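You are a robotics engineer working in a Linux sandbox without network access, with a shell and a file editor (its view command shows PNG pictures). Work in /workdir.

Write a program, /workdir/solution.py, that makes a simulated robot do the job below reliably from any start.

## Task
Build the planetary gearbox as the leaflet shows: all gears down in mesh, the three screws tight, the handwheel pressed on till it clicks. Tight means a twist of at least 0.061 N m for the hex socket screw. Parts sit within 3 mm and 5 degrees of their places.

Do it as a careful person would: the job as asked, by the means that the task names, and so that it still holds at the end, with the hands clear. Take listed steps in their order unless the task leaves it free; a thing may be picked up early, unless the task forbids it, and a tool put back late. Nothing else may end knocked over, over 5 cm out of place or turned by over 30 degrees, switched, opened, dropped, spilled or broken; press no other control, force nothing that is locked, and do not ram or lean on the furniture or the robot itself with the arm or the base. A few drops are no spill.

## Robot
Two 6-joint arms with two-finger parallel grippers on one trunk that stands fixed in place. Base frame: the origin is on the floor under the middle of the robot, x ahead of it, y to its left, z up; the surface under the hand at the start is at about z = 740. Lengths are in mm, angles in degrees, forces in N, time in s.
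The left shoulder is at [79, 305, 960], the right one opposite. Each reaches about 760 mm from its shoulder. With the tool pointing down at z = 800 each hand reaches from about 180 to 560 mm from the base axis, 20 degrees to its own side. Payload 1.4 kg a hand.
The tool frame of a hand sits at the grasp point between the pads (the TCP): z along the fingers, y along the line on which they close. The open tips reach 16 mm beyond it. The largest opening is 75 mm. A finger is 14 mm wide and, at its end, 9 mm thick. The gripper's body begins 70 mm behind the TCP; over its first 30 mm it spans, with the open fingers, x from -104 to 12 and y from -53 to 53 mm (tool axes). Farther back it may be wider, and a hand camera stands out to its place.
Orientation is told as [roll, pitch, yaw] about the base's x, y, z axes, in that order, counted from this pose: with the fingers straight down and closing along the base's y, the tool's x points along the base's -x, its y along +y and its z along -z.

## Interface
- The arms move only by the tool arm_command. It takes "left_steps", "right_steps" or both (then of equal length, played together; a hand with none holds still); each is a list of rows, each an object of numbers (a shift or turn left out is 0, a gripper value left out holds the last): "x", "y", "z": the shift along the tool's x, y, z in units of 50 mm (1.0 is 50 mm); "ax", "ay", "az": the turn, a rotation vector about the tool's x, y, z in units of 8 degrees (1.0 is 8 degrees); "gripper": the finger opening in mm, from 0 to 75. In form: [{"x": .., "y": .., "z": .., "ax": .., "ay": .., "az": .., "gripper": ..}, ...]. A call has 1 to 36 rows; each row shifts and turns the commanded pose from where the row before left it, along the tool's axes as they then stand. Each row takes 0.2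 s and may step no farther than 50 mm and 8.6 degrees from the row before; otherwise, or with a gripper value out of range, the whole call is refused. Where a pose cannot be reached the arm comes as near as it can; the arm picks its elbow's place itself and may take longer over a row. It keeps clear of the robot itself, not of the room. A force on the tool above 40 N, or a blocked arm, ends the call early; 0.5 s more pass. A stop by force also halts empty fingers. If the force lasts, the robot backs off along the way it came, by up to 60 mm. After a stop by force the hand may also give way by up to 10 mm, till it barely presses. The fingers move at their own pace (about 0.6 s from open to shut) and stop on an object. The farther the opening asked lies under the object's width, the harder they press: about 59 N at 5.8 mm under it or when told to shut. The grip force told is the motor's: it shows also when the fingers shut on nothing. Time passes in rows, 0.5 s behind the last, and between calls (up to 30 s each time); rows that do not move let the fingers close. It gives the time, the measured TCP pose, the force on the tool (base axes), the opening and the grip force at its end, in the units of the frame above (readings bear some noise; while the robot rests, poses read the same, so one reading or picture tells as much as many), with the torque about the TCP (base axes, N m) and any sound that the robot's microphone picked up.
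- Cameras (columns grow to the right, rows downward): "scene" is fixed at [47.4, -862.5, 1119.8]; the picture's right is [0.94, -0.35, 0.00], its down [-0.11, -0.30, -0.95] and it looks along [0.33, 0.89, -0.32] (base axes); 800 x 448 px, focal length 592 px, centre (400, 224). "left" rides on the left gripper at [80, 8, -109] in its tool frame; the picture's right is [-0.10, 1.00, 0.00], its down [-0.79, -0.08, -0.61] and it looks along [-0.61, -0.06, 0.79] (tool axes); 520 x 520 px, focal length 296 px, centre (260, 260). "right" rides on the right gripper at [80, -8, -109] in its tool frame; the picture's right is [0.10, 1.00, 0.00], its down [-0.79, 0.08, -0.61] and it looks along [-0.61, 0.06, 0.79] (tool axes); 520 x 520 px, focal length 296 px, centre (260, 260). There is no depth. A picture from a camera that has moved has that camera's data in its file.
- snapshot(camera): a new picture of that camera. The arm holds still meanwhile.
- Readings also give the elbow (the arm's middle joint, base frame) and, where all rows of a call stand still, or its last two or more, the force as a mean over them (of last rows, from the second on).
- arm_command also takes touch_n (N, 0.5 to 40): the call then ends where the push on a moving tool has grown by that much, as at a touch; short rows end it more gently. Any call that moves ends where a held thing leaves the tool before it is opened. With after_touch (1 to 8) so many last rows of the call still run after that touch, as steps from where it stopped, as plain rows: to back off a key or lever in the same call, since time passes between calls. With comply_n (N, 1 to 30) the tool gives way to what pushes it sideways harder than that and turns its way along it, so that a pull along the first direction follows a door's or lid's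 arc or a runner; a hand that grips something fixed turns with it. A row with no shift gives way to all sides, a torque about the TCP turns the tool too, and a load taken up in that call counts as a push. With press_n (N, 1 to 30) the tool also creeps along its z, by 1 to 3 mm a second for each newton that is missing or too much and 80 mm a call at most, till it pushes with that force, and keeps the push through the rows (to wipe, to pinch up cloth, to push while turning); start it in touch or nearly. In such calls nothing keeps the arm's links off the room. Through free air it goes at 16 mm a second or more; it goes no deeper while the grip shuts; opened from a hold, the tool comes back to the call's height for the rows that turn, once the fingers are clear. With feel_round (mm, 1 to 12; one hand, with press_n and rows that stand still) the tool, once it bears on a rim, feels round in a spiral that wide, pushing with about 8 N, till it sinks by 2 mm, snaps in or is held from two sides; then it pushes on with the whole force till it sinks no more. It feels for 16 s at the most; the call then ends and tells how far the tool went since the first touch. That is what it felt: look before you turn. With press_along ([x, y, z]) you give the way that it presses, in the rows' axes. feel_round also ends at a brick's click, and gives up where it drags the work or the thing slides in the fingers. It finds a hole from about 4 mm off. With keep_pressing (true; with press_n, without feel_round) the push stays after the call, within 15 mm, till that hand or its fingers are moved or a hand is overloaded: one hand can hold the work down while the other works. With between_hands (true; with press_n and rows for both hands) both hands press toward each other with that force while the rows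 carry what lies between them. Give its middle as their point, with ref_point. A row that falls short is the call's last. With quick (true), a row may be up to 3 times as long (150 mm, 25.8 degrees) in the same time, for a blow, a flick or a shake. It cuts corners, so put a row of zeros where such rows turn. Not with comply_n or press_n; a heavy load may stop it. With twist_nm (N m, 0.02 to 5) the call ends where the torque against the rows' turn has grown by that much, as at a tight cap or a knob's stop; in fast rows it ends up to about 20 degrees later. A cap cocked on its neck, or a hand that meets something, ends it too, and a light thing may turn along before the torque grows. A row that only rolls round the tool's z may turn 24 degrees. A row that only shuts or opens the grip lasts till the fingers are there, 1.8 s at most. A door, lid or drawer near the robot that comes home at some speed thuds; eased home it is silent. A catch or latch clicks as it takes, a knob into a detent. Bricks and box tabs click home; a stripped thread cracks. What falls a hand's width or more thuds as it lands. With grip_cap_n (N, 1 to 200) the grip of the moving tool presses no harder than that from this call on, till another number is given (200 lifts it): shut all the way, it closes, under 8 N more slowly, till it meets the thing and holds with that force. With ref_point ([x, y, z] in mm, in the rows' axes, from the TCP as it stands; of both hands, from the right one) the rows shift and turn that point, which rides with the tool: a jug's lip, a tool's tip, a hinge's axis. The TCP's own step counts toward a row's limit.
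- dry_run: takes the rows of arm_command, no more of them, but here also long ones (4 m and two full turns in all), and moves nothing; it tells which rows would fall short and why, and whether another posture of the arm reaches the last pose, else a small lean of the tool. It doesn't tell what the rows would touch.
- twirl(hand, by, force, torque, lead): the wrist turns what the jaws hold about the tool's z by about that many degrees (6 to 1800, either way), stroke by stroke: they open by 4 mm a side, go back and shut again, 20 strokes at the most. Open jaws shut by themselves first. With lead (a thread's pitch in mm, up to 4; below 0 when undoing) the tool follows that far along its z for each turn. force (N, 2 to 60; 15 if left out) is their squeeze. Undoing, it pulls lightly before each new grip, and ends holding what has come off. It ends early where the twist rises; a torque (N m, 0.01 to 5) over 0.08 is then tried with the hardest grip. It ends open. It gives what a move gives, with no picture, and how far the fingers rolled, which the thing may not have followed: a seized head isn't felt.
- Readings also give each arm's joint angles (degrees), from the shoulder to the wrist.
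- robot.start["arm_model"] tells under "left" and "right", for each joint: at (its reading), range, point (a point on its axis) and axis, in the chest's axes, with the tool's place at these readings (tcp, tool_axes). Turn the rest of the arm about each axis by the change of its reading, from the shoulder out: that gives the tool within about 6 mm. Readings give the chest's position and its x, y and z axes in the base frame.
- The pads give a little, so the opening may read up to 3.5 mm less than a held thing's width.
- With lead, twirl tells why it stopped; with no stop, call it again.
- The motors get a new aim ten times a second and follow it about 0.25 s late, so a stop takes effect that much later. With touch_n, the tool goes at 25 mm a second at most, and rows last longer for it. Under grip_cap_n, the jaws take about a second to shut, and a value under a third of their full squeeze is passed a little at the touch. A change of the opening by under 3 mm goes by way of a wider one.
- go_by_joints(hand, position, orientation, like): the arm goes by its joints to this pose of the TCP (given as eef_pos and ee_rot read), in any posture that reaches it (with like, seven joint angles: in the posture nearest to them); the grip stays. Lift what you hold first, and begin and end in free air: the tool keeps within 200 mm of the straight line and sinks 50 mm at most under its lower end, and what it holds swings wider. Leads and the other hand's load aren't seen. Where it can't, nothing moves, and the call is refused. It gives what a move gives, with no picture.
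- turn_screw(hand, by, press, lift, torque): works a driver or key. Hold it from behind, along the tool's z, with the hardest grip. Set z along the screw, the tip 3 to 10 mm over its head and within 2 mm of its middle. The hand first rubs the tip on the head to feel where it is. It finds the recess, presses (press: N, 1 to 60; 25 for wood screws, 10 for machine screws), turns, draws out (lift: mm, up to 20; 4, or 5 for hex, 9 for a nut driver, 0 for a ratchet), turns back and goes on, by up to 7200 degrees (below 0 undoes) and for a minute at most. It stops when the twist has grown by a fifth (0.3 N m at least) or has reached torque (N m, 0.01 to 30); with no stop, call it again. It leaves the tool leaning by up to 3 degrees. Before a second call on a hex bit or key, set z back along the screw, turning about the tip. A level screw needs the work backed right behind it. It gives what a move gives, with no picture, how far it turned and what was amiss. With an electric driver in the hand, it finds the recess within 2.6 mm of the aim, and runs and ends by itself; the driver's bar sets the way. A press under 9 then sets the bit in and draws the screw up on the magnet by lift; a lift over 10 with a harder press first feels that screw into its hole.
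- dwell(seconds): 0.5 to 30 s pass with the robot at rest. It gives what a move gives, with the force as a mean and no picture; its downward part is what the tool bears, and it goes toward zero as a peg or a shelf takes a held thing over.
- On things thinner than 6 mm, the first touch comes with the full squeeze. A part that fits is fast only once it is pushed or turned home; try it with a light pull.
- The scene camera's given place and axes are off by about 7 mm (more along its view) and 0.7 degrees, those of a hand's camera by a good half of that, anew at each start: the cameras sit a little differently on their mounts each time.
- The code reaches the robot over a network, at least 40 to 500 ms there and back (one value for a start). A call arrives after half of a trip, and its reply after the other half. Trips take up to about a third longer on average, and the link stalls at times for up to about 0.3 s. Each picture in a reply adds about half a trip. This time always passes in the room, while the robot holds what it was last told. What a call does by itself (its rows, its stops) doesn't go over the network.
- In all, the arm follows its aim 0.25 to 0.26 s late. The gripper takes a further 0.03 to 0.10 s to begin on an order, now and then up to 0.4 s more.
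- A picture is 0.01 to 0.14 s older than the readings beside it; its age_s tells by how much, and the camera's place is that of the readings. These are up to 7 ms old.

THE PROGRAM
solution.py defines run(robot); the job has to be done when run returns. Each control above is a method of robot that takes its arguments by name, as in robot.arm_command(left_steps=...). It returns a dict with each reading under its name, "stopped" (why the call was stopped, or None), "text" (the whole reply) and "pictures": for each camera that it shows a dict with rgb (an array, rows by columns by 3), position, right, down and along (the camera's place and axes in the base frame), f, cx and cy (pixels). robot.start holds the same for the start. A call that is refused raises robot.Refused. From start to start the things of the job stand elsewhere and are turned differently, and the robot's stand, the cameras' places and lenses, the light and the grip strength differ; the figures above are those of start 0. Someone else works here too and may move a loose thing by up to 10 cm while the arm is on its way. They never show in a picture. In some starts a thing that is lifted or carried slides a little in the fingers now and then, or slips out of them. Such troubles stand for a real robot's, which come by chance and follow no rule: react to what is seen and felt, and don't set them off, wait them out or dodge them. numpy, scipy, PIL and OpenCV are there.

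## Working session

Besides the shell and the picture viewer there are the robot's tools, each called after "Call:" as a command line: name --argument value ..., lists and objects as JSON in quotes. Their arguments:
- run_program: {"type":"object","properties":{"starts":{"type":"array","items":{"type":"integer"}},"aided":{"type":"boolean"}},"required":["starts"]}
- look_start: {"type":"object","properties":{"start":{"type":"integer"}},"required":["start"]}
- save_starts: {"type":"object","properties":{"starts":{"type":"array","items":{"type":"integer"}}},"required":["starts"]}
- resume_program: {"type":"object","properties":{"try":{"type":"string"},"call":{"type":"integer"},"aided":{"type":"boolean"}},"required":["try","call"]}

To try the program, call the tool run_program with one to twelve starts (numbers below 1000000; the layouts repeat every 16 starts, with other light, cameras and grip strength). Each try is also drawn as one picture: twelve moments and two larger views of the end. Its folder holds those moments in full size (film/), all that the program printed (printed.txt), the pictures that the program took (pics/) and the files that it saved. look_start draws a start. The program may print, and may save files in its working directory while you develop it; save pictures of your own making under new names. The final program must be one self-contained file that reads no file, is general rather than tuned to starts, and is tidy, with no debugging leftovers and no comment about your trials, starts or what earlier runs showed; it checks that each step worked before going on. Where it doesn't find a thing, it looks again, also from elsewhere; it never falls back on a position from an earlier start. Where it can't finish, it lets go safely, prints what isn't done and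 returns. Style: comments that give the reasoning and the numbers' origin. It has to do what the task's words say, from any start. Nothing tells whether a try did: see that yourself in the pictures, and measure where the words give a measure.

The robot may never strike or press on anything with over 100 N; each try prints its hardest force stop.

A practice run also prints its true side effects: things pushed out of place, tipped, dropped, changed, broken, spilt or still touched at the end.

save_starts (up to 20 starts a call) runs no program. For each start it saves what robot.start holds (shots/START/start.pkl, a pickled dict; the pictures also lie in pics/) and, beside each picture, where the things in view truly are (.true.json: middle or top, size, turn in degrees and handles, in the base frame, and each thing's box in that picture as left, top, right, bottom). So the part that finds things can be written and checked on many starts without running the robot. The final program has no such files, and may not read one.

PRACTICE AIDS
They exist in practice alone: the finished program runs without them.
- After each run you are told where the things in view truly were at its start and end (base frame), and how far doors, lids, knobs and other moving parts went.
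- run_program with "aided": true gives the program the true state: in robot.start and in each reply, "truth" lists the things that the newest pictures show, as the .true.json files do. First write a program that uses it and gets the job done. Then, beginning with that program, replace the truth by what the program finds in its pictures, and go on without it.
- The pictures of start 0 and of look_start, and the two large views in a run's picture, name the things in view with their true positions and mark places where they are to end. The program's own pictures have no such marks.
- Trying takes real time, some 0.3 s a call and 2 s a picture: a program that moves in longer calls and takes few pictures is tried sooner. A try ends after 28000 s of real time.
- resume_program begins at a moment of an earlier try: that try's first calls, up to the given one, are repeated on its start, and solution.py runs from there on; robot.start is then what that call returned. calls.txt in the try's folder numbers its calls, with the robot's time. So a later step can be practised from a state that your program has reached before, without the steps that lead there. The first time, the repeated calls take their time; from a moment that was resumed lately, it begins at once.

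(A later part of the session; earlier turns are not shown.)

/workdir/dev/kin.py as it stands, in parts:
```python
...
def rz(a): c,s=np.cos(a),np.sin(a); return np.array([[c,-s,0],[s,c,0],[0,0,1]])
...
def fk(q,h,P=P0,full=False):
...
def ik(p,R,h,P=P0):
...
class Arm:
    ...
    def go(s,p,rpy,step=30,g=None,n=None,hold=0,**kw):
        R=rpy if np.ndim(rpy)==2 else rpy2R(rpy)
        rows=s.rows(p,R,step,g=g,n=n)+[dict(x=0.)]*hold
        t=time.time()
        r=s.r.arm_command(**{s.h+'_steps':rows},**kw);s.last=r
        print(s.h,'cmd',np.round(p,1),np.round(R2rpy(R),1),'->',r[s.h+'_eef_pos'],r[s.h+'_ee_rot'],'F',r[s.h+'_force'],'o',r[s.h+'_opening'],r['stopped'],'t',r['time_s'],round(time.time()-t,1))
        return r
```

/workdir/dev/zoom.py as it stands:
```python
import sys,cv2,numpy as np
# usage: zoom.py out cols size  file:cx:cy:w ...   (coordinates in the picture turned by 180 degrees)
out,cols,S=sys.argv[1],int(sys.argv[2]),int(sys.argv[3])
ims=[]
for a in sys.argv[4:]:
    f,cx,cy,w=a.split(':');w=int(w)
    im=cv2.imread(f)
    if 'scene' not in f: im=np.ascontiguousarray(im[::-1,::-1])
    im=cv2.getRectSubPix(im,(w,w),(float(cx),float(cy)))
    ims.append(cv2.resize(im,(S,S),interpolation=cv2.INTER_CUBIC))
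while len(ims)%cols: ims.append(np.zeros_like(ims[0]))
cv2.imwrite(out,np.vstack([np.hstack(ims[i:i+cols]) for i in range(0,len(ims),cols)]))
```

View /workdir/view/a.png

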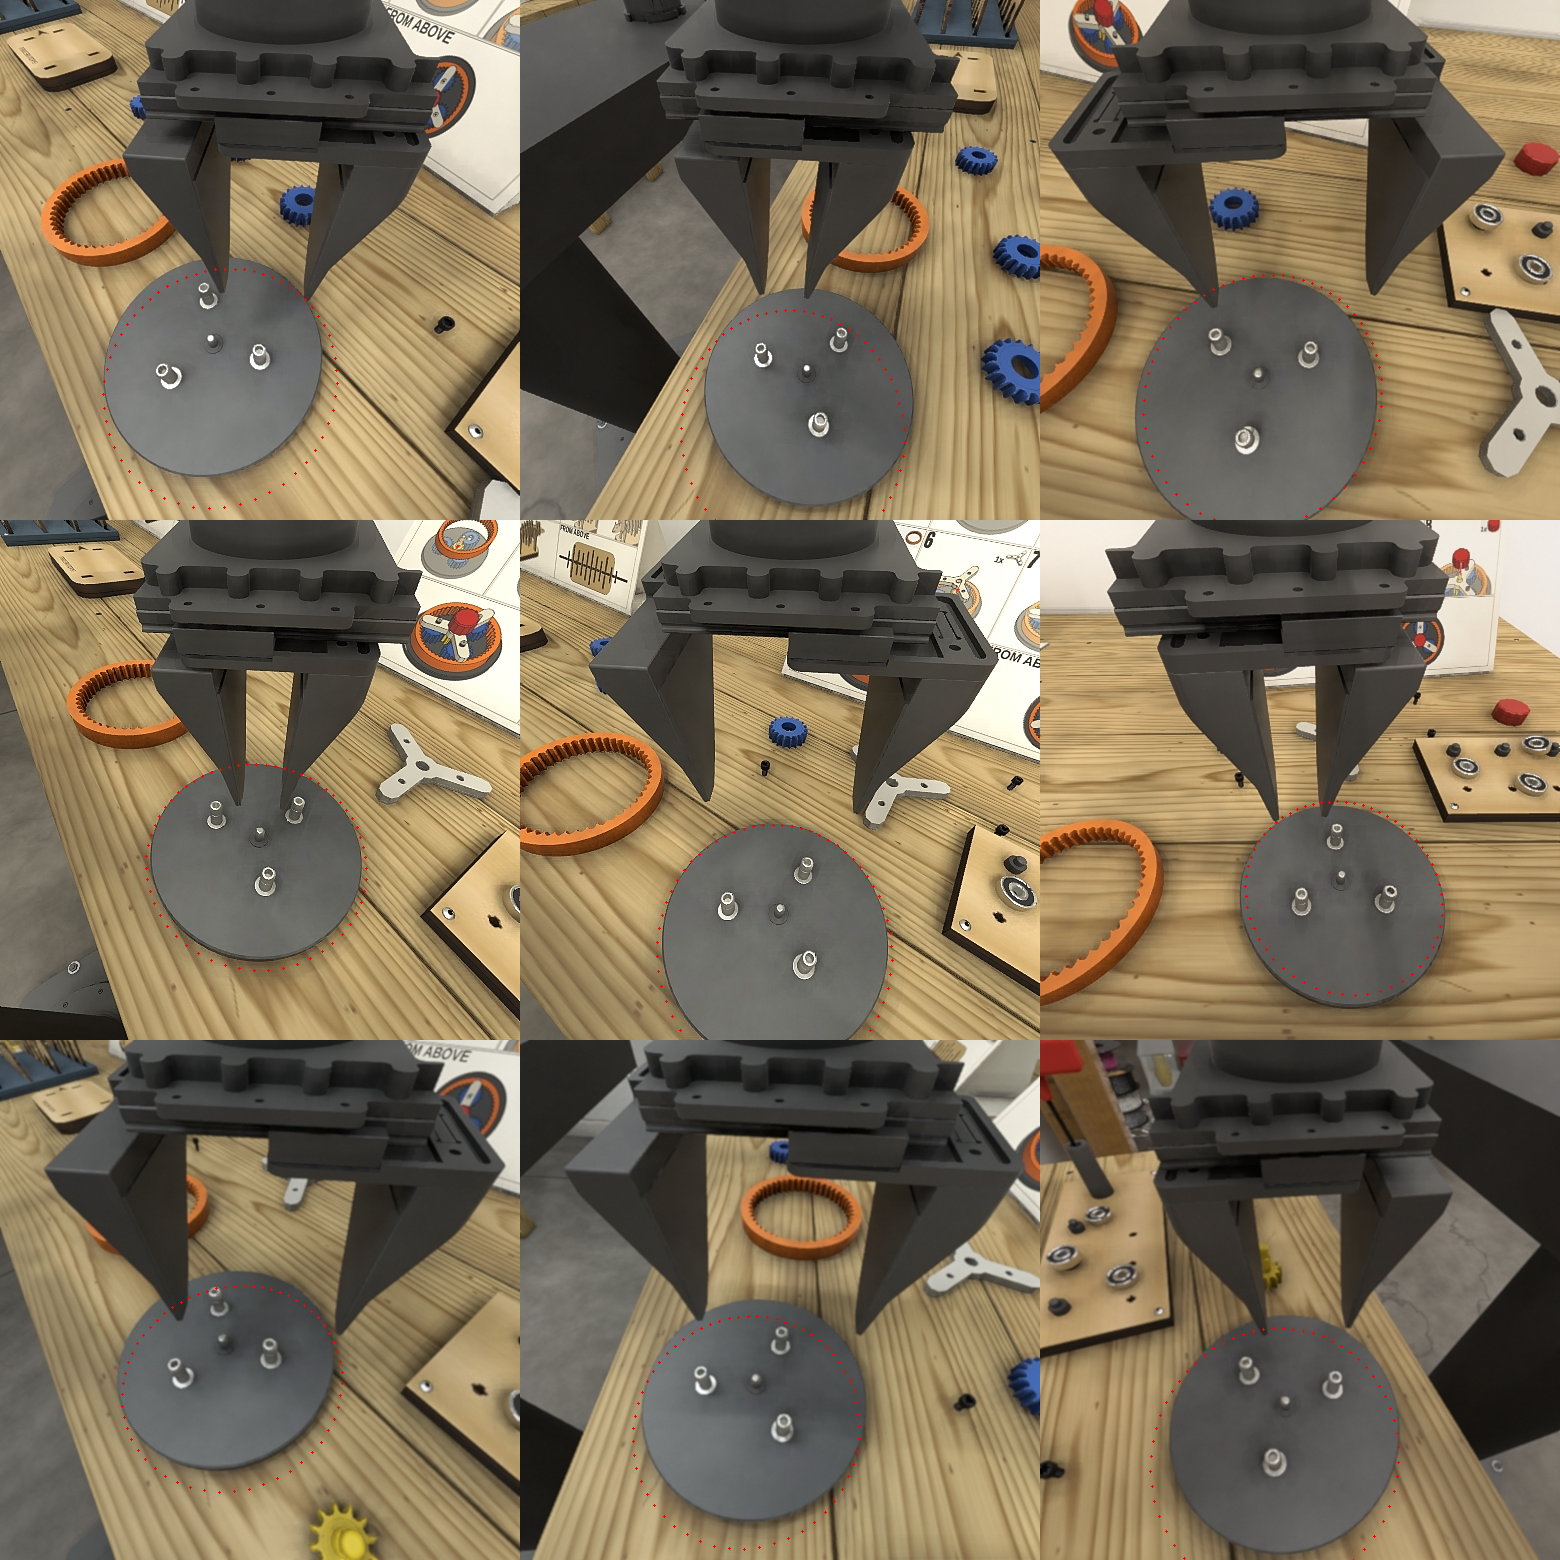

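```bash
cd /workdir; cat > dev/vis0.py <<'E'
import sys;sys.path.insert(0,'/workdir/dev')
from kin import *
from scipy.optimize import least_squares
F=296.3
def proj(R,t,P):   # camera rotation rows=right,down,along ; t = camera position
    q=(P-t)@R.T; return q[...,:2]/q[...,2:]*F+259.5
def samp(im,uv):
    uv=uv.astype(np.float32); sh=uv.shape[:-1]
    u=uv.reshape(-1,uv.shape[-2],2)
    from scipy.ndimage import map_coordinates
    return map_coordinates(im,[uv[...,1],uv[...,0]],order=1,mode='constant',cval=np.nan)
def circle(c,r,z,n=60):
    a=np.arange(n)*2*np.pi/n; return np.c_[c[0]+r*np.cos(a),c[1]+r*np.sin(a),z+0*a]
def hull(R,t,P):
    uv=proj(R,t,P); i=cv2.convexHull(uv.astype(np.float32),returnPoints=False)[:,0]
    u=uv[i]; d=np.roll(u,-1,0)-u; d/=np.linalg.norm(d,axis=1)[:,None]; d=d+np.roll(d,1,0)
    n=np.c_[d[:,1],-d[:,0]]; n/=np.linalg.norm(n,axis=1)[:,None]
    if np.mean(np.sum(n*(u-u.mean(0)),1))<0: n=-n
    return P[i],n
def edges(im,uv,n,W):
    s=np.arange(-W-1,W+1.01,0.5); pr=samp(im,uv[:,None]+n[:,None]*s[:,None])
    g=pr[:,2:]-pr[:,:-2]; s=s[1:-1]; bad=np.isnan(g).any(1); g=np.nan_to_num(g)
    k=np.clip(np.argmax(g,1),1,len(s)-2); i=np.arange(len(k))
    a,b,c=g[i,k-1],g[i,k],g[i,k+1]; d=s[k]+0.5*np.clip(0.5*(a-c)/np.minimum(a-2*b+c,-1e-6),-1,1)
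    return d,np.where(bad,0,b)
def move(R,t,x,c):
    Q=Rot.from_rotvec(x[3:6]).as_matrix(); return R@Q.T, c+Q@(t-c)+x[:3]
def rimfit(p,c,h=8,ch=0.8,R=None,t=None,Ws=(25,12,6,3,2,2)):
    im=p['rgb'].astype(np.float32); red=cv2.GaussianBlur(im[...,0],(0,0),0.6); col=cv2.GaussianBlur(im[...,0]-im[...,2],(0,0),1.2)
    if R is None: R=np.array([p['right'],p['down'],p['along']]);t=np.array(p['position'])
    M=np.vstack([circle(c,66,740,120),circle(c,66,740+h-ch,120),circle(c,66-ch,740+h,120)]);c3=np.r_[c[:2],748]
    for W in Ws:
        P,n=hull(R,t,M); uv=proj(R,t,P); d,g=edges(col if W>3 else red,uv,n,W); m=g>0.3*np.median(g[g>0])
        tgt=uv+n*d[:,None]
        f=lambda x: np.r_[np.sum((proj(*move(R,t,np.r_[x,0],c3),P[m])-tgt[m])*n[m],1),x[3:]*(30 if W>6 else 1)]
        s=least_squares(f,np.zeros(5),loss='cauchy',f_scale=W/8,x_scale=[1,1,1,.01,.01]); R,t=move(R,t,np.r_[s.x,0],c3)
    return R,t,s.fun[:-2],P[m]
E
python3 - <<'E'
import sys;sys.path.insert(0,'/workdir/dev')
from vis0 import *
ims=[]
for s,idx in ((10,(2,30)),(5,(3,12)),(7,(1,38))):
    L=pickle.load(open(f'/workdir/runs/005_start{s}/log.pkl','rb'))
    for i in idx:
        p=L[i]['pic'];c=np.array(L[i]['base']['centre'])
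        R,t,r,P=rimfit(p,c);print(s,i,np.median(abs(r)),np.round(t-p['position'],1),np.round(np.degrees(Rot.from_matrix(R.T@np.array([p['right'],p['down'],p['along']])).as_rotvec()),2))
        g=np.arange(-42,42,.16);X,Y=np.meshgrid(g,g)
        for z in (768,):
            uv=proj(R,t,np.dstack([c[0]+X,c[1]+Y,z+0*X])).astype(np.float32)
            ims.append(cv2.remap(p['rgb'],uv[...,0],uv[...,1],cv2.INTER_CUBIC)[:,:,::-1])
cv2.imwrite('/workdir/view/a.png',np.vstack([np.hstack(ims[i:i+3]) for i in (0,3)]))
E
```

```text
10 2 0.1425966790879457 [ 5.5 -8.6  5. ] [-1.38  2.39  0.08]
10 30 0.15364507080771103 [ 2.2  0.8 -1.5] [-1.09 -0.28 -0.  ]
5 3 0.0802790053424766 [-8.  -3.1  2.1] [-0.31 -1.59 -0.  ]
5 12 0.1171732240817869 [-9.2 -0.4  1.4] [-0.5  -1.55 -0.  ]
7 1 0.16825392526811425 [ 1.5 -8.9 -5.7] [-0.21  1.36  0.03]
7 38 0.13503688312530787 [4.7 6.7 4. ] [ 1.3  -1.12 -0.02]
```

View /workdir/view/a.png

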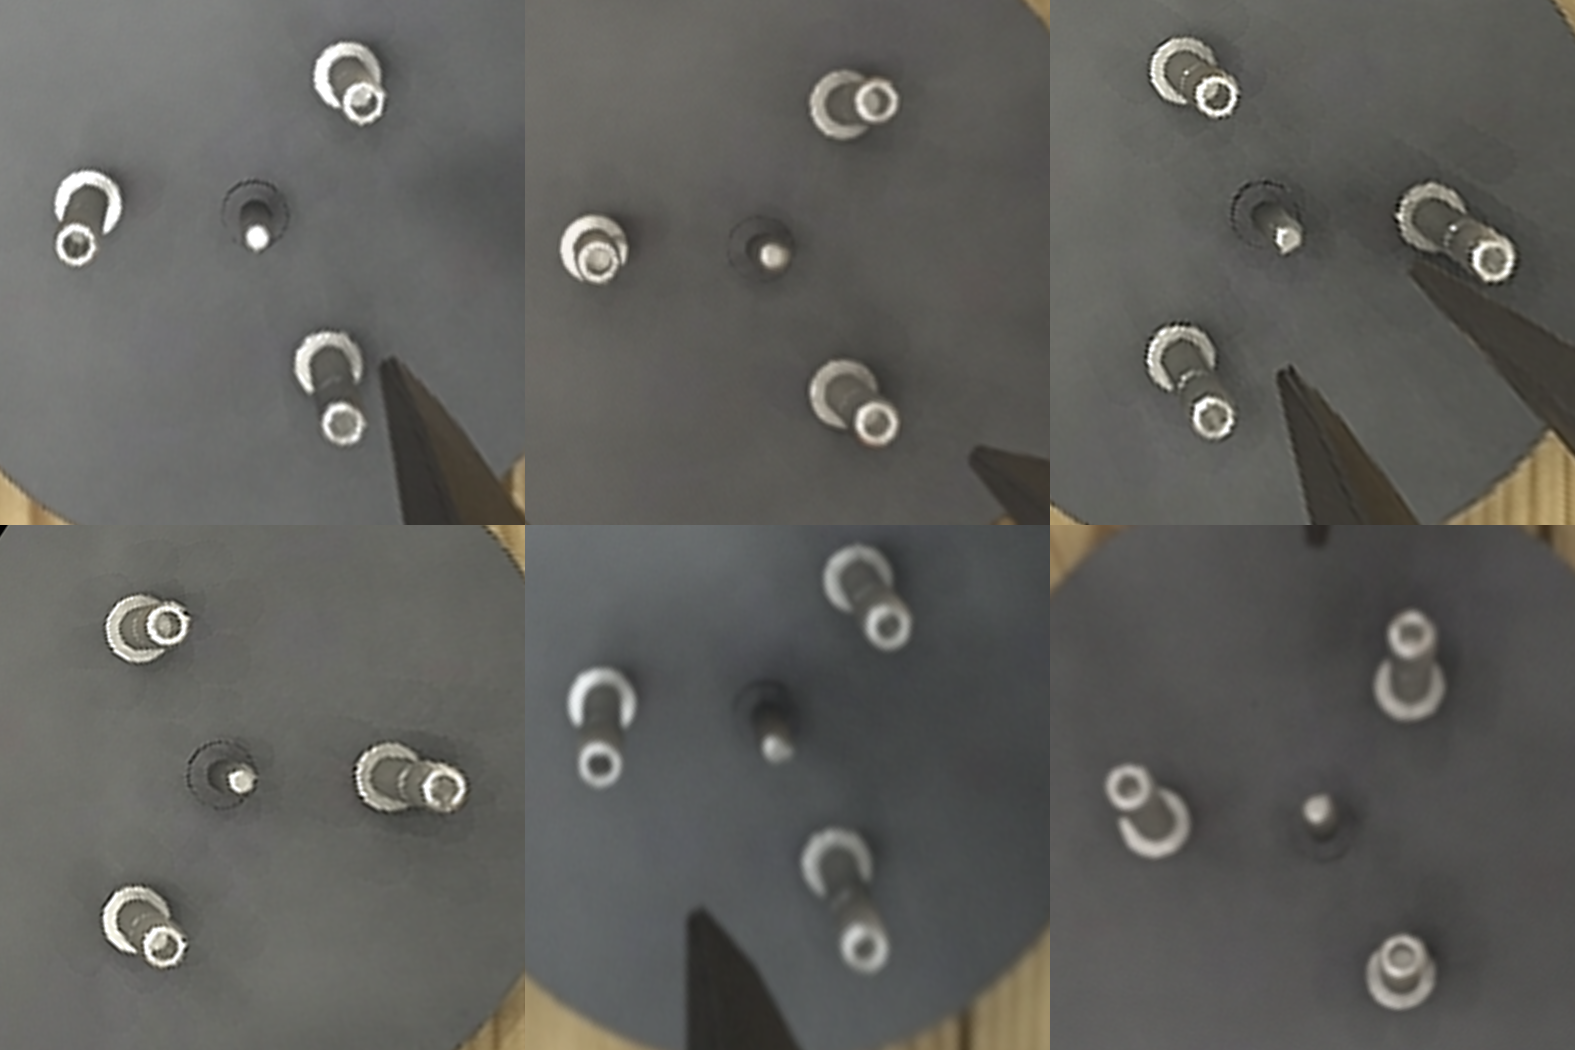

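```bash
cd /workdir; cat > dev/geo1.py <<'E'
import sys;sys.path.insert(0,'/workdir/dev')
from vis0 import *
def ringpos(gray,R,t,P,r0,r1,rng=3.5,out=1.0,inner=True):
    st=.15;n=int((r1+out+rng)/st)+2;g=np.arange(-n,n+1)*st;X,Y=np.meshgrid(g,g)
    uv=proj(R,t,np.dstack([P[0]+X,P[1]+Y,P[2]+0*X])).astype(np.float32)
    if uv.min()<0 or uv.max()>519: return None,0
    im=cv2.remap(gray,uv[...,0],uv[...,1],cv2.INTER_CUBIC)
    m=int((r1+out)/st);g=np.arange(-m,m+1)*st;rr=np.hypot(*np.meshgrid(g,g))
    T=(np.clip((rr-r0)/.4+.5,0,1)*np.clip((r1-rr)/.4+.5,0,1)).astype(np.float32);M=(rr<r1+out)&((rr>r0-out)|inner)
    T=(T-T[M].mean())*M
    c=cv2.matchTemplate(im,T.astype(np.float32),cv2.TM_CCORR)/np.abs(T).sum()
    y,x=np.unravel_index(np.argmax(c[1:-1,1:-1]),c[1:-1,1:-1].shape);y+=1;x+=1
    dx=.5*(c[y,x-1]-c[y,x+1])/(c[y,x-1]-2*c[y,x]+c[y,x+1]);dy=.5*(c[y-1,x]-c[y+1,x])/(c[y-1,x]-2*c[y,x]+c[y+1,x])
    k=(c.shape[0]-1)/2
    return P+[(x+dx-k)*st,(y+dy-k)*st,0],c[y,x]
if __name__=='__main__':
  D=[]
  for s in (10,5,7):
    L=pickle.load(open(f'/workdir/runs/005_start{s}/log.pkl','rb'))
    for i,l in enumerate(L):
        p=l['pic'];c=np.array(l['base']['centre']);yaw=l['base']['yaw']
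        R,t,r,P=rimfit(p,c,Ws=(35,25,12,6,3,2,2));gray=p['rgb'].mean(2).astype(np.float32)
        tops=[];cols=[]
        for k in range(3):
            a=np.radians(yaw+90+120*k);Q=np.array([c[0]+30*np.cos(a),c[1]+30*np.sin(a),768])
            q,sc=ringpos(gray,R,t,Q,2.1,3.4)
            if q is not None and sc>12: tops.append((k,proj(R,t,q)))
            if q is not None and sc>12:
                q2,sc2=ringpos(gray,R,t,np.r_[q[:2],749.5],4.1,5.9,rng=2,inner=False)
                if q2 is not None and sc2>10: cols.append((k,proj(R,t,q2)))
        M=np.vstack([circle(c,66,740,120),circle(c,66,747.2,120),circle(c,65.2,748,120)])
        P,n=hull(R,t,M);uv=proj(R,t,P);d,g=edges(cv2.GaussianBlur(p['rgb'][...,0].astype(np.float32),(0,0),.6),uv,n,2);m=(g>.3*np.median(g))&(abs(d)<1)
        D.append(dict(s=s,i=i,R=R,t=t,c=c,yaw=yaw,tops=tops,cols=cols,P=P[m],n=n[m],e=(uv+n*d[:,None])[m],h=l['h'],r=l['r'],r2=l['r2'],cmd=l['cmd'],pic={k:v for k,v in p.items() if k!='rgb'}))
        print(s,i,len(tops),len(cols),m.sum(),round(np.median(abs(r)),2),end=' | ')
  pickle.dump(D,open('/workdir/dev/D.pkl','wb'))
E
python3 dev/geo1.py
```

```text
10 0 3 3 108 0.1 | 10 1 3 3 107 0.1 | 10 2 3 3 104 0.14 | 10 3 2 2 101 0.09 | 10 4 3 3 98 0.13 | 10 5 3 3 109 0.12 | 10 6 3 3 97 0.14 | 10 7 2 2 101 0.15 | 10 8 3 3 100 0.15 | 10 9 3 3 102 0.13 | 10 10 3 3 98 0.11 | 10 11 3 3 103 0.13 | 10 12 3 3 101 0.08 | 10 13 3 3 92 0.08 | 10 14 3 3 115 0.13 | 10 15 3 3 104 0.08 | 10 16 3 3 113 0.11 | 10 17 3 3 112 0.13 | 10 18 3 3 112 0.12 | 10 19 3 3 113 0.11 | 10 20 3 3 115 0.09 | 10 21 3 3 100 0.09 | 10 22 3 3 109 0.1 | 10 23 3 3 110 0.11 | 10 24 3 3 111 0.14 | 10 25 3 3 102 0.15 | 10 26 3 3 112 0.1 | 10 27 3 3 107 0.17 | 10 28 3 3 108 0.14 | 10 29 3 3 110 0.18 | 10 30 3 3 99 0.15 | 10 31 3 3 108 0.16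 | 10 32 3 3 87 0.13 | 10 33 3 3 114 0.14 | 10 34 3 3 111 0.15 | 10 35 3 3 81 0.15 | 10 36 3 3 79 0.18 | 10 37 3 3 105 0.12 | 10 38 3 3 80 0.12 | 10 39 3 3 84 0.19 | 10 40 3 3 96 0.21 | 10 41 3 3 95 0.16 | 10 42 3 3 103 0.13 | 10 43 3 3 111 0.13 | 10 44 3 3 89 0.15 | 10 45 3 3 104 0.12 | 10 46 3 3 108 0.13 | 10 47 3 3 81 0.15 | 5 0 3 3 108 0.11 | 5 1 3 3 110 0.12 | 5 2 3 3 110 0.11 | 5 3 3 3 106 0.08 | 5 4 3 3 92 0.12 | 5 5 3 3 94 0.14 | 5 6 3 3 106 0.14 | 5 7 3 3 105 0.15 | 5 8 3 3 108 0.12 | 5 9 3 3 97 0.11 | 5 10 3 3 101 0.12 | 5 11 3 3 96 0.16 | 5 12 3 3 94 0.12 | 5 13 3 3 93 0.12 | 5 14 3 3 118 0.1 | 5 15 3 3 120 0.1 | 5 16 3 3 111 0.09 | 5 17 3 3 114 0.09 | 5 18 3 3 106 0.11 | 5 19 3 3 113 0.12 | 5 20 3 3 105 0.1 | 5 21 3 3 103 0.12 | 5 22 3 3 98 0.1 | 5 23 3 3 116 0.1 | 5 24 3 3 113 0.11 | 5 25 3 3 87 0.15 | 5 26 3 3 114 0.14 | 5 27 3 3 100 0.1 | 5 28 3 3 108 0.11 | 5 29 3 3 101 0.12 | 5 30 3 3 85 0.14 | 5 31 3 3 106 0.09 | 5 32 3 3 97 0.13 | 5 33 3 3 112 0.15 | 5 34 3 3 110 0.11 | 5 35 2 2 74 0.16 | 5 36 2 2 73 0.16 | 5 37 3 3 96 0.16 | 5 38 3 3 82 0.19 | 5 39 3 3 72 0.19 | 5 40 3 3 92 0.26 | 5 41 3 3 87 0.21 | 5 42 3 3 89 0.17 | 5 43 3 3 90 0.14 | 5 44 3 3 80 0.13 | 5 45 3 3 88 0.16 | 5 46 3 3 104 0.12 | 5 47 2 2 76 0.19 | 7 0 3 3 92 0.2 | 7 1 3 3 101 0.17 | 7 2 3 3 92 0.19 | 7 3 3 2 99 0.15 | 7 4 3 3 106 0.15 | 7 5 3 3 90 0.27 | 7 6 3 3 97 0.2 | 7 7 3 3 98 0.22 | 7 8 3 3 99 0.16 | 7 9 2 2 86 0.21 | 7 10 3 3 97 0.21 | 7 11 3 3 93 0.17 | 7 12 3 3 91 0.14 | 7 13 3 3 117 0.16 | 7 14 3 3 99 0.14 | 7 15 3 3 104 0.13 | 7 16 3 3 102 0.14 | 7 17 3 3 107 0.15 | 7 18 3 3 117 0.16 | 7 19 3 3 112 0.17 | 7 20 3 3 95 0.19 | 7 21 3 3 101 0.15 | 7 22 3 3 99 0.19 | 7 23 3 3 105 0.2 | 7 24 3 3 110 0.15 | 7 25 3 3 110 0.2 | 7 26 3 3 110 0.17 | 7 27 3 3 103 0.16 | 7 28 3 3 108 0.21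 | 7 29 3 3 99 0.16 | 7 30 3 3 107 0.19 | 7 31 3 3 101 0.16 | 7 32 3 3 101 0.16 | 7 33 3 3 104 0.18 | 7 34 3 3 88 0.15 | 7 35 3 3 85 0.17 | 7 36 3 3 110 0.13 | 7 37 3 3 100 0.13 | 7 38 3 3 106 0.14 | 7 39 3 3 91 0.21 | 7 40 3 3 83 0.26 | 7 41 3 3 106 0.23 | 7 42 3 3 110 0.16 | 7 43 3 3 95 0.15 | 7 44 3 3 101 0.17 | 7 45 3 3 106 0.11 | 7 46 3 3 89 0.22 | 7 47 3 3 94 0.16 | 
```

```bash
cd /workdir; cat > dev/geo2.py <<'E'
import sys;sys.path.insert(0,'/workdir/dev')
from vis0 import *
import vis0
from scipy.sparse import lil_matrix
D=pickle.load(open('/workdir/dev/D.pkl','rb'))
def pj(R,t,P,g):
    q=(P-t)@R.T; u=q[...,:2]/q[...,2:]; r2=np.sum(u*u,-1,keepdims=True); return u*(1+g[8]*r2)*g[7]+259.5+g[5:7]
# g: disc top, chamfer dr, chamfer dz, collar z, rim radius, cx, cy, f, k1, post top z
g0=np.array([748,.8,.8,749.5,66,0,0,296.3,0,768.])
def one(d,x,g):
    c=d['c'];R,t=move(d['R'],d['t'],x,np.r_[c[:2],748]);P=d['P'].copy()
    top=P[:,2]>747.9;mid=(P[:,2]>747)&~top
    u=(P[:,:2]-c[:2]);u/=np.linalg.norm(u,axis=1)[:,None]
    P[:,:2]=c[:2]+u*np.where(top,g[4]-g[1],g[4])[:,None];P[top,2]=g[0];P[mid,2]=g[0]-g[2]
    o=[np.sum((pj(R,t,P,g)-d['e'])*d['n'],1)*.6]
    for L,z in((d['tops'],g[9]),(d['cols'],g[3])):
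        for k,uv in L:
            a=np.radians(d['yaw']+90+120*k);o.append(pj(R,t,np.array([c[0]+30*np.cos(a),c[1]+30*np.sin(a),z]),g)-uv)
    return np.concatenate(o)
def solve(D,free,g0=g0):
    n=[len(one(d,np.zeros(6),g0)) for d in D];S=lil_matrix((sum(n),6*len(D)+len(free)));k=0
    for i,m in enumerate(n): S[k:k+m,6*i:6*i+6]=1;S[k:k+m,6*len(D):]=1;k+=m
    def G(x): g=g0.copy();g[free]+=x[6*len(D):];return g
    sc=np.tile([1,1,1,.01,.01,.01],len(D))
    f=lambda x: np.concatenate([one(d,x[6*i:6*i+6],G(x)) for i,d in enumerate(D)])
    s=least_squares(f,np.zeros(S.shape[1]),jac_sparsity=S,loss='soft_l1',f_scale=.2,x_scale='jac',max_nfev=40,tr_options=dict(atol=1e-10,btol=1e-10))
    return G(s.x),s
if __name__=='__main__':
  for s in (10,5,7):
    for h in('right','left'):
        DD=[d for d in D if d['s']==s and d['h']==h]
        g,r=solve(DD,[0,3,4,5,6,7,8]);print(s,h,np.round(g,3),round(r.cost,1),np.median(abs(r.fun)).round(3))
        g,r=solve(DD,[0,3,4]);print(s,h,np.round(g,3),round(r.cost,1),np.median(abs(r.fun)).round(3))
E
time python3 dev/geo2.py
```

```text
10 right [ 7.49499e+02  8.00000e-01  8.00000e-01  7.50587e+02  6.61220e+01
  5.30000e-02 -3.07000e+00  2.96200e+02  5.00000e-03  7.68000e+02] 19.2 0.07
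10 right [750.026   0.8     0.8   750.695  65.944   0.      0.    296.3     0.
 768.   ] 20.4 0.075
10 left [ 7.49248e+02  8.00000e-01  8.00000e-01  7.50395e+02  6.60870e+01
 -2.51000e-01 -3.02700e+00  2.97795e+02  5.00000e-03  7.68000e+02] 24.5 0.085
10 left [750.056   0.8     0.8   750.569  65.819   0.      0.    296.3     0.
 768.   ] 26.4 0.091
5 right [ 7.49120e+02  8.00000e-01  8.00000e-01  7.50520e+02  6.61000e+01
  2.72000e-01 -4.30800e+00  3.00204e+02  1.40000e-02  7.68000e+02] 18.5 0.072
5 right [750.038   0.8     0.8   750.688  65.885   0.      0.    296.3     0.
 768.   ] 20.3 0.078
5 left [ 7.49576e+02  8.00000e-01  8.00000e-01  7.50457e+02  6.60420e+01
 -7.17000e-01 -2.16800e+00  2.94485e+02 -2.00000e-03  7.68000e+02] 23.2 0.088
5 left [749.97    0.8     0.8   750.579  65.838   0.      0.    296.3     0.
 768.   ] 25.0 0.092
7 right [ 7.48981e+02  8.00000e-01  8.00000e-01  7.50221e+02  6.62730e+01
  4.21000e-01 -5.44300e+00  2.95798e+02  8.00000e-03  7.68000e+02] 27.4 0.096
7 right [749.892   0.8     0.8   750.421  65.921   0.      0.    296.3     0.
 768.   ] 30.1 0.103
7 left [ 7.48874e+02  8.00000e-01  8.00000e-01  7.50058e+02  6.61600e+01
 -6.80000e-01 -6.22500e+00  2.99089e+02  1.50000e-02  7.68000e+02] 28.6 0.103
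7 left [750.113   0.8     0.8   750.348  65.806   0.      0.    296.3     0.
 768.   ] 31.9 0.112
real	0m36.651s
user	0m35.642s
sys	0m0.158s
```

```bash
cd /workdir; sed -i 's/R,t,r,P=rimfit(p,c,Ws/R,t,r,P=rimfit(p,c,h=10,Ws/; s/749.5\],4.1/750.7],4.1/; s/circle(c,66,747.2,120),circle(c,65.2,748,120)/circle(c,66,749.2,120),circle(c,65.2,750,120)/' dev/geo1.py; python3 dev/geo1.py >/dev/null; sed -i 's/g0=np.array(\[748,.8,.8,749.5/g0=np.array([750,.8,.8,750.7/; s/top=P\[:,2\]>747.9;mid=(P\[:,2\]>747)/top=P[:,2]>749.9;mid=(P[:,2]>749)/' dev/geo2.py
cat > dev/geo3.py <<'E'
from geo2 import *
out=[]
for s in (10,5,7):
    for h in('right','left'):
        DD=[d for d in D if d['s']==s and d['h']==h]
        g,r=solve(DD,[1,2,3,4]);print(s,h,np.round(g[:5],3),round(r.cost,1),np.median(abs(r.fun)).round(3))
        g,r=solve(DD,[4]);print(s,h,np.round(g[:5],3),round(r.cost,1),np.median(abs(r.fun)).round(3))
        for i,d in enumerate(DD):
            d['Rf'],d['tf']=move(d['R'],d['t'],r.x[6*i:6*i+6],np.r_[d['c'][:2],748])
pickle.dump(D,open('/workdir/dev/D2.pkl','wb'))
E
cd dev; python3 geo3.py
cat > arm1.py <<'E'
from vis0 import *
np.set_printoptions(suppress=True,linewidth=200,precision=2)
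D=pickle.load(open('/workdir/dev/D2.pkl','rb'))
CAM={'right':(np.array([80,-8,-109.]),np.array([[.0975,.9952,0],[-.787,.077,-.612],[-.6092,.0597,.7908]])),'left':(np.array([80,8,-109.]),np.array([[-.0975,.9952,0],[-.787,-.077,-.612],[-.6092,-.0597,.7908]]))}
for h in CAM: CAM[h]=(CAM[h][0],Rot.from_matrix(CAM[h][1]).as_matrix())
def readq(d):
    p=d['pic'];h=d['h'];Rc=Rot.from_matrix(np.array([p['right'],p['down'],p['along']])).as_matrix()
    R=Rc.T@CAM[h][1];return ik(p['position']-R@CAM[h][0],R,h)
def model(x,q,h):
    p,R=fk(q+x[:6],h);Rc=CAM[h][1]@Rot.from_rotvec(np.radians(x[9:12])).as_matrix()
    return Rc@R.T,p+R@(CAM[h][0]+x[6:9]),p,R
if __name__=='__main__':
  for s in (10,5,7):
    for h in('right','left'):
        DD=[d for d in D if d['s']==s and d['h']==h and len(d['tops'])==3]
        def res(x):
            o=[]
            for d in DD:
                Rc,t,p,R=model(x,readq(d),h)
                Q=rz(np.radians(x[14]));c=np.r_[d['c'][:2],750]
                Rt=d['Rf']@Q.T;tt=c+Q@(d['tf']-c)+[x[12],x[13],0]
                pt=tt+Rt.T@(Rc@(p-t))
                o.append(np.r_[pt-p,3*np.degrees(Rot.from_matrix(Rt.T@Rc).as_rotvec())])
            return np.array(o)
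        sg=np.r_[[2]*6,[3]*3,[.4]*3,.3,.3,.3]
        r=least_squares(lambda x:np.r_[res(x).ravel()/1.,x/sg],np.zeros(15));e=res(r.x);e[:,3:]/=3
        print(s,h,r.x,'\n    rms',e.std(0))
        if s==10:
          for d,ee in zip(DD,e):
            q=readq(d);qc=ik(*d['cmd'],h);Rc,t,p,R=model(r.x,q,h)
            qt=ik(p+ee[:3],Rot.from_rotvec(np.radians(ee[3:])).as_matrix()@R,h)
            print(q.round(0),'lag',qc-q,'err',qt-q-r.x[:6])
E
python3 arm1.py
```

```text
10 right [750.      0.8     0.757 750.657  65.939] 20.2 0.075
10 right [750.      0.8     0.8   750.7    65.955] 20.2 0.075
10 left [7.5000e+02 4.3200e-01 7.3100e-01 7.5051e+02 6.5814e+01] 25.8 0.09
10 left [750.      0.8     0.8   750.7    65.853] 26.2 0.091
5 right [7.5000e+02 6.0400e-01 7.3700e-01 7.5064e+02 6.5876e+01] 20.5 0.077
5 right [750.      0.8     0.8   750.7    65.902] 20.6 0.076
5 left [7.50000e+02 7.01000e-01 8.42000e-01 7.50495e+02 6.58360e+01] 24.7 0.093
5 left [750.      0.8     0.8   750.7    65.835] 24.9 0.093
7 right [750.      0.781   0.888 750.382  65.914] 29.9 0.101
7 right [750.      0.8     0.8   750.7    65.905] 30.5 0.102
7 left [7.50000e+02 6.24000e-01 6.73000e-01 7.50283e+02 6.57980e+01] 31.4 0.11
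7 left [750.      0.8     0.8   750.7    65.874] 32.8 0.112
10 right [-1.83  2.16 -2.01  2.94 -0.8   1.06  3.56  2.37 -8.01 -0.16  0.19  0.06 -0.41 -0.34 -0.42] 
    rms [1.38 1.2  0.77 0.16 0.14 0.19]
[42. 56. 64. 58. 86. -5.] lag [ 0.5   0.36  0.46 -0.19 -0.59  0.83] err [-0.16  0.34 -0.9   0.45 -0.    0.07]
[43. 48. 75. 55. 86. -4.] lag [ 0.47 -1.4   1.61 -1.19  0.32  0.78] err [-0.2  -0.12  0.23 -0.17 -0.22 -0.  ]
[44. 56. 61. 64. 89. -3.] lag [ 0.48  0.48  0.32 -0.07  0.39  0.73] err [-0.18  0.34 -0.87  0.48 -0.18 -0.02]
[ 49.  62.  47.  70.  93. -17.] lag [ 0.45  1.08 -1.49  1.19 -0.27 -0.41] err [-0.25  1.27 -2.52  1.37 -0.03  0.04]
[ 55.  55.  66.  61.  90. -31.] lag [ 0.32 -0.83  0.03 -0.11 -0.36 -0.35] err [-0.22  0.14 -0.04  0.02  0.23 -0.02]
[ 53.  45.  78.  53.  91. -54.] lag [-0.06 -0.88  0.3  -0.2   0.14 -0.08] err [-0.01  0.    0.32 -0.1  -0.29 -0.13]
[ 57.  41.  84.  58.  90. -89.] lag [ 0.64  0.69 -0.84  0.6  -0.36  0.05] err [-0.39 -0.05  0.49 -0.28 -0.04 -0.07]
[ 56.  44.  77.  58.  89. -52.] lag [-0.15  0.87 -0.79  0.41 -0.19  0.59] err [ 0.02 -0.03  0.41 -0.16  0.01 -0.08]
[ 46.  54.  66.  60.  88. -21.] lag [-0.48  0.89 -0.5   0.49 -0.46  0.53] err [ 0.05  0.21 -0.57  0.21 -0.1  -0.09]
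[44. 48. 70. 57. 86. -4.] lag [-0.04 -1.12  0.48 -0.23 -0.37  0.67] err [ 0.21  0.2  -0.26  0.27 -0.09 -0.03]
[46. 53. 62. 62. 96. 20.] lag [ 0.39  0.79 -0.91  0.53  0.44  0.59] err [-0.1   0.33 -0.75  0.51 -0.04 -0.13]
[45. 53. 61. 63. 96. 37.] lag [-0.15  1.02 -1.25  0.84 -0.46  0.36] err [ 0.3   0.69 -1.5   1.05  0.35  0.23]
[43. 41. 80. 56. 95. 56.] lag [-0.29 -0.85  0.13 -0.17 -0.08  0.4 ] err [ 0.3   0.07 -0.05  0.25  0.25  0.13]
[42. 41. 78. 57. 97. 75.] lag [-0.11  0.2  -0.01  0.06  0.51  0.41] err [ 0.31  0.21 -0.47  0.59  0.1   0.14]
[42. 39. 86. 58. 91. 94.] lag [-0.43 -1.04  0.91 -0.26 -0.79  0.32] err [ 0.28 -0.01  0.07  0.04  0.33  0.26]
[41. 40. 92. 41. 94. 54.] lag [-0.17  0.4   0.78 -0.74  0.36 -0.36] err [ 0.22 -0.13 -0.09  0.34  0.06  0.07]
[46. 47. 76. 58. 93. 20.] lag [ 0.51  0.75 -0.24  0.07 -0.11 -0.18] err [-0.14 -0.15  0.16 -0.21  0.17  0.15]
[49. 50. 68. 59. 94.  3.] lag [ 0.35  0.48 -0.44  0.28  0.41 -0.43] err [-0.15  0.13 -0.22  0.09  0.02 -0.02]
[48. 55. 54. 70. 91.  1.] lag [-0.22  0.52 -0.19  0.1  -0.38 -0.3 ] err [ 0.21  0.55 -1.13  0.55  0.09 -0.04]
[44. 53. 70. 54. 90. -3.] lag [-0.28 -0.24 -1.01  0.52 -0.52 -0.32] err [ 0.14  0.25 -0.56  0.48 -0.   -0.03]
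[48. 53. 68. 55. 94.  1.] lag [ 0.13  0.19 -0.63  0.    0.39  0.45] err [-0.18  0.23 -0.45  0.32 -0.1  -0.14]
[46. 48. 75. 51. 92. -0.] lag [-0.29 -0.81  0.41 -0.36 -0.38 -0.22] err [ 0.18  0.12 -0.14  0.23  0.02  0.01]
10 left [-0.72 -0.04  0.82 -0.72 -0.72  0.52 -0.63 -2.26 -1.14 -0.67  0.38 -0.06 -0.01 -0.01  0.12] 
    rms [0.82 0.83 0.64 0.13 0.16 0.21]
[48. 49. 68. 62. 93.  2.] lag [ 0.36  0.64 -0.26  0.13  0.4   0.46] err [-0.11 -0.05  0.03 -0.05 -0.   -0.01]
[47. 50. 73. 53. 87.  1.] lag [-0.36  0.43  1.15 -1.26 -0.51 -0.4 ] err [ 0.21 -0.04 -0.02  0.11  0.3   0.03]
[44. 46. 72. 59. 90. -2.] lag [-0.27 -0.99 -0.42 -0.04  0.36 -0.38] err [ 0.16 -0.04  0.09 -0.06 -0.15  0.04]
[45. 53. 59. 69. 91. -1.] lag [ 0.52  0.89 -1.16  0.59  0.44  0.41] err [-0.16  0.05 -0.06 -0.08 -0.1  -0.03]
[46. 44. 85. 44. 92. 19.] lag [ 0.3  -0.79  0.15 -0.31  0.54  0.39] err [-0.22 -0.18  0.27 -0.15 -0.   -0.12]
[42. 50. 65. 64. 88. 36.] lag [-0.37  0.94 -0.74  0.09 -0.62  0.22] err [ 0.21 -0.22  0.27 -0.17  0.18  0.03]
[39. 54. 65. 62. 87. 52.] lag [-0.32  0.85  0.12 -0.86 -0.38  0.58] err [ 0.15  0.03 -0.28  0.35  0.17  0.1 ]
[37. 37. 97. 45. 88. 70.] lag [-0.39 -0.76  0.23 -0.36  0.44  0.12] err [ 0.03 -0.16  0.05  0.   -0.12 -0.2 ]
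[38. 41. 83. 60. 93. 92.] lag [ 0.24  1.01 -1.21  0.6   0.44  0.52] err [-0.1  -0.07 -0.18  0.08 -0.    0.22]
[39. 35. 90. 53. 93. 54.] lag [ 0.14 -1.03  0.65 -0.75 -0.4  -0.71] err [-0.16 -0.37  0.36 -0.27  0.03  0.02]
[44. 50. 67. 63. 89. 18.] lag [ 0.21  1.07 -1.05  0.25 -0.43 -0.52] err [-0.14 -0.22  0.25 -0.28  0.2   0.11]
[44. 56. 58. 64. 86. -2.] lag [-0.23  1.21 -1.1   0.44 -0.6  -0.51] err [ 0.07  0.31 -0.58  0.48  0.01 -0.06]
[ 49.  64.  48.  69.  89. -17.] lag [ 0.2   0.72 -0.33 -0.1   0.52 -0.49] err [-0.13  0.33 -0.45  0.27 -0.05  0.16]
[ 50.  47.  81.  47.  91. -36.] lag [ 0.03 -0.79 -0.16 -0.14  0.42 -0.52] err [-0.15  0.08 -0.   -0.01 -0.07 -0.04]
[ 54.  52.  68.  60.  91. -51.] lag [ 0.25  0.93 -0.98  0.31  0.64 -0.69] err [-0.09  0.15 -0.06 -0.01 -0.09  0.13]
[ 56.  43.  84.  54.  87. -69.] lag [ 0.27 -0.9   0.63 -0.41 -0.27 -0.47] err [-0.01  0.22 -0.05  0.01  0.27  0.2 ]
[ 52.  35.  92.  54.  89. -94.] lag [-0.41 -0.83  0.9  -0.45  0.29 -0.55] err [ 0.24  0.23 -0.18 -0.03 -0.11  0.17]
[ 53.  50.  73.  57.  91. -53.] lag [ 0.21  0.99 -0.76  0.15  0.4   0.33] err [-0.09  0.13 -0.1   0.06 -0.03  0.04]
[ 49.  46.  78.  49.  92. -18.] lag [-0.36 -0.96  0.24 -0.3   0.49  0.27] err [ 0.23 -0.01  0.02  0.07 -0.1  -0.21]
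[44. 54. 67. 58. 86. -3.] lag [-0.35  0.99 -1.28  0.67 -0.52  0.28] err [ 0.22 -0.14  0.08 -0.04  0.18 -0.15]
[49. 53. 72. 51. 94.  3.] lag [ 0.18 -1.   -0.13 -0.17  0.56  0.49] err [-0.11  0.    0.13 -0.02  0.06 -0.1 ]
[49. 54. 68. 58. 88.  3.] lag [-0.02  1.15 -0.35  0.23 -0.32  0.01] err [ 0.19 -0.19  0.32 -0.26  0.4   0.03]
[43. 48. 75. 52. 90. -3.] lag [-0.4  -1.19  1.04 -0.82  0.32 -0.55] err [ 0.13 -0.   -0.1   0.12 -0.21 -0.15]
[47. 63. 39. 79. 91.  0.] lag [ 0.2   0.95 -0.95  0.37  0.51  0.22] err [-0.09  0.23 -0.29  0.12 -0.12  0.06]
5 right [ 1.13 -0.08  0.23 -1.02  1.74 -0.47  8.91 -1.1  -6.07  0.3   0.03 -0.   -0.03 -0.04 -0.02] 
    rms [0.92 0.68 0.5  0.15 0.12 0.19]
5 left [ 1.28 -0.26  1.49 -2.96  1.83 -1.37 -2.44  0.29  1.33  0.14  0.23 -0.04  0.07  0.   -0.41] 
    rms [1.12 0.72 0.87 0.16 0.14 0.2 ]
7 right [-1.05  0.36  0.92 -0.32 -0.9   0.62  2.98  0.51 -1.14 -0.18 -0.3   0.   -0.11 -0.04 -0.36] 
    rms [1.19 0.89 0.88 0.14 0.14 0.22]
7 left [ 0.14  0.37 -0.06  0.07  1.55  0.63  5.72  2.9  -5.83  0.02  0.1   0.12 -0.17  0.25 -0.44] 
    rms [1.02 1.03 0.75 0.14 0.19 0.2 ]
```

```bash
cd /workdir
P=runs/004_start1/pics; python3 dev/zoom.py view/a.png 3 480 $P/037_right.png:175:265:80 $P/037_right.png:350:280:80 $P/043_right.png:265:200:260 shots/0/pics/000_right.png:175:265:80 shots/3/pics/000_right.png:175:265:80 shots/9/pics/000_right.png:350:280:80  shots/12/pics/000_left.png:175:275:80 shots/14/pics/000_left.png:345:265:80 shots/0/pics/000_scene.png:530:150:160
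```

```text
(no output)
```

View /workdir/view/a.png

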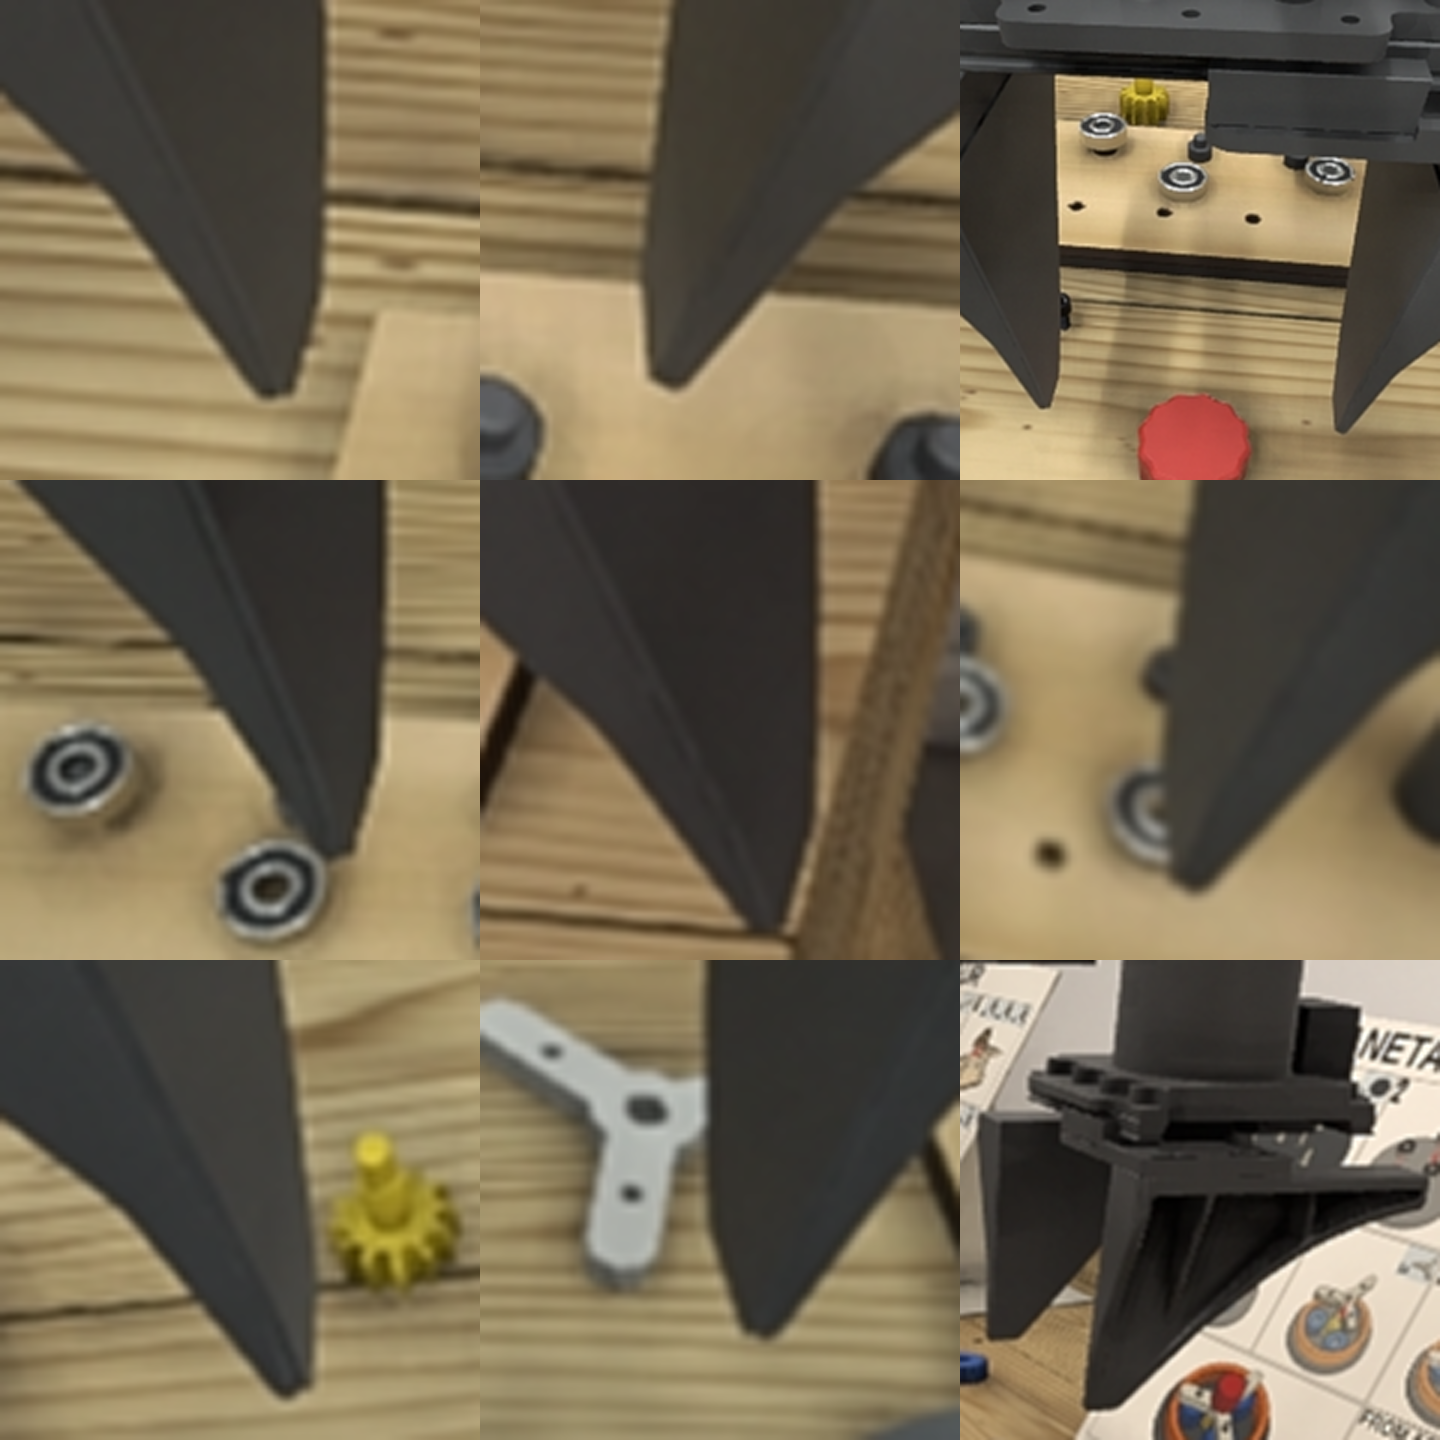

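```bash
cd /workdir; cat dev/kin.py > solution.py; cat >> solution.py <<'E'
def run(robot):
    import builtins
    global print
    print=lambda *a,**k:None
    A=Arm(robot,'right');B=Arm(robot,'left')
    log=[]
    B.go([280,380,960],[0,0,0]);A.go([280,-380,960],[0,0,0])
    for arm,s in ((A,-1),(B,1)):
        for p,rpy,gs in (([270,380*s,925],[0,0,0],(75,)),([290,140*s,925],[0,0,-15*s],(75,40,0)),([440,110*s,925],[0,-8,-15*s],(0,75)),([480,350*s,925],[0,-8,0],(75,10))):
            for g in gs:
                arm.go(p,rpy,hold=3,g=g,step=45)
                sn=robot.snapshot(camera=arm.h)
                log.append(dict(h=arm.h,r=arm.last,pic=sn['pictures'][arm.h],truth=sn['truth']))
        arm.go([280,380*s,960],[0,0,0],g=75)
    pickle.dump(log,open('log.pkl','wb'))
E
```

```text
(no output)
```

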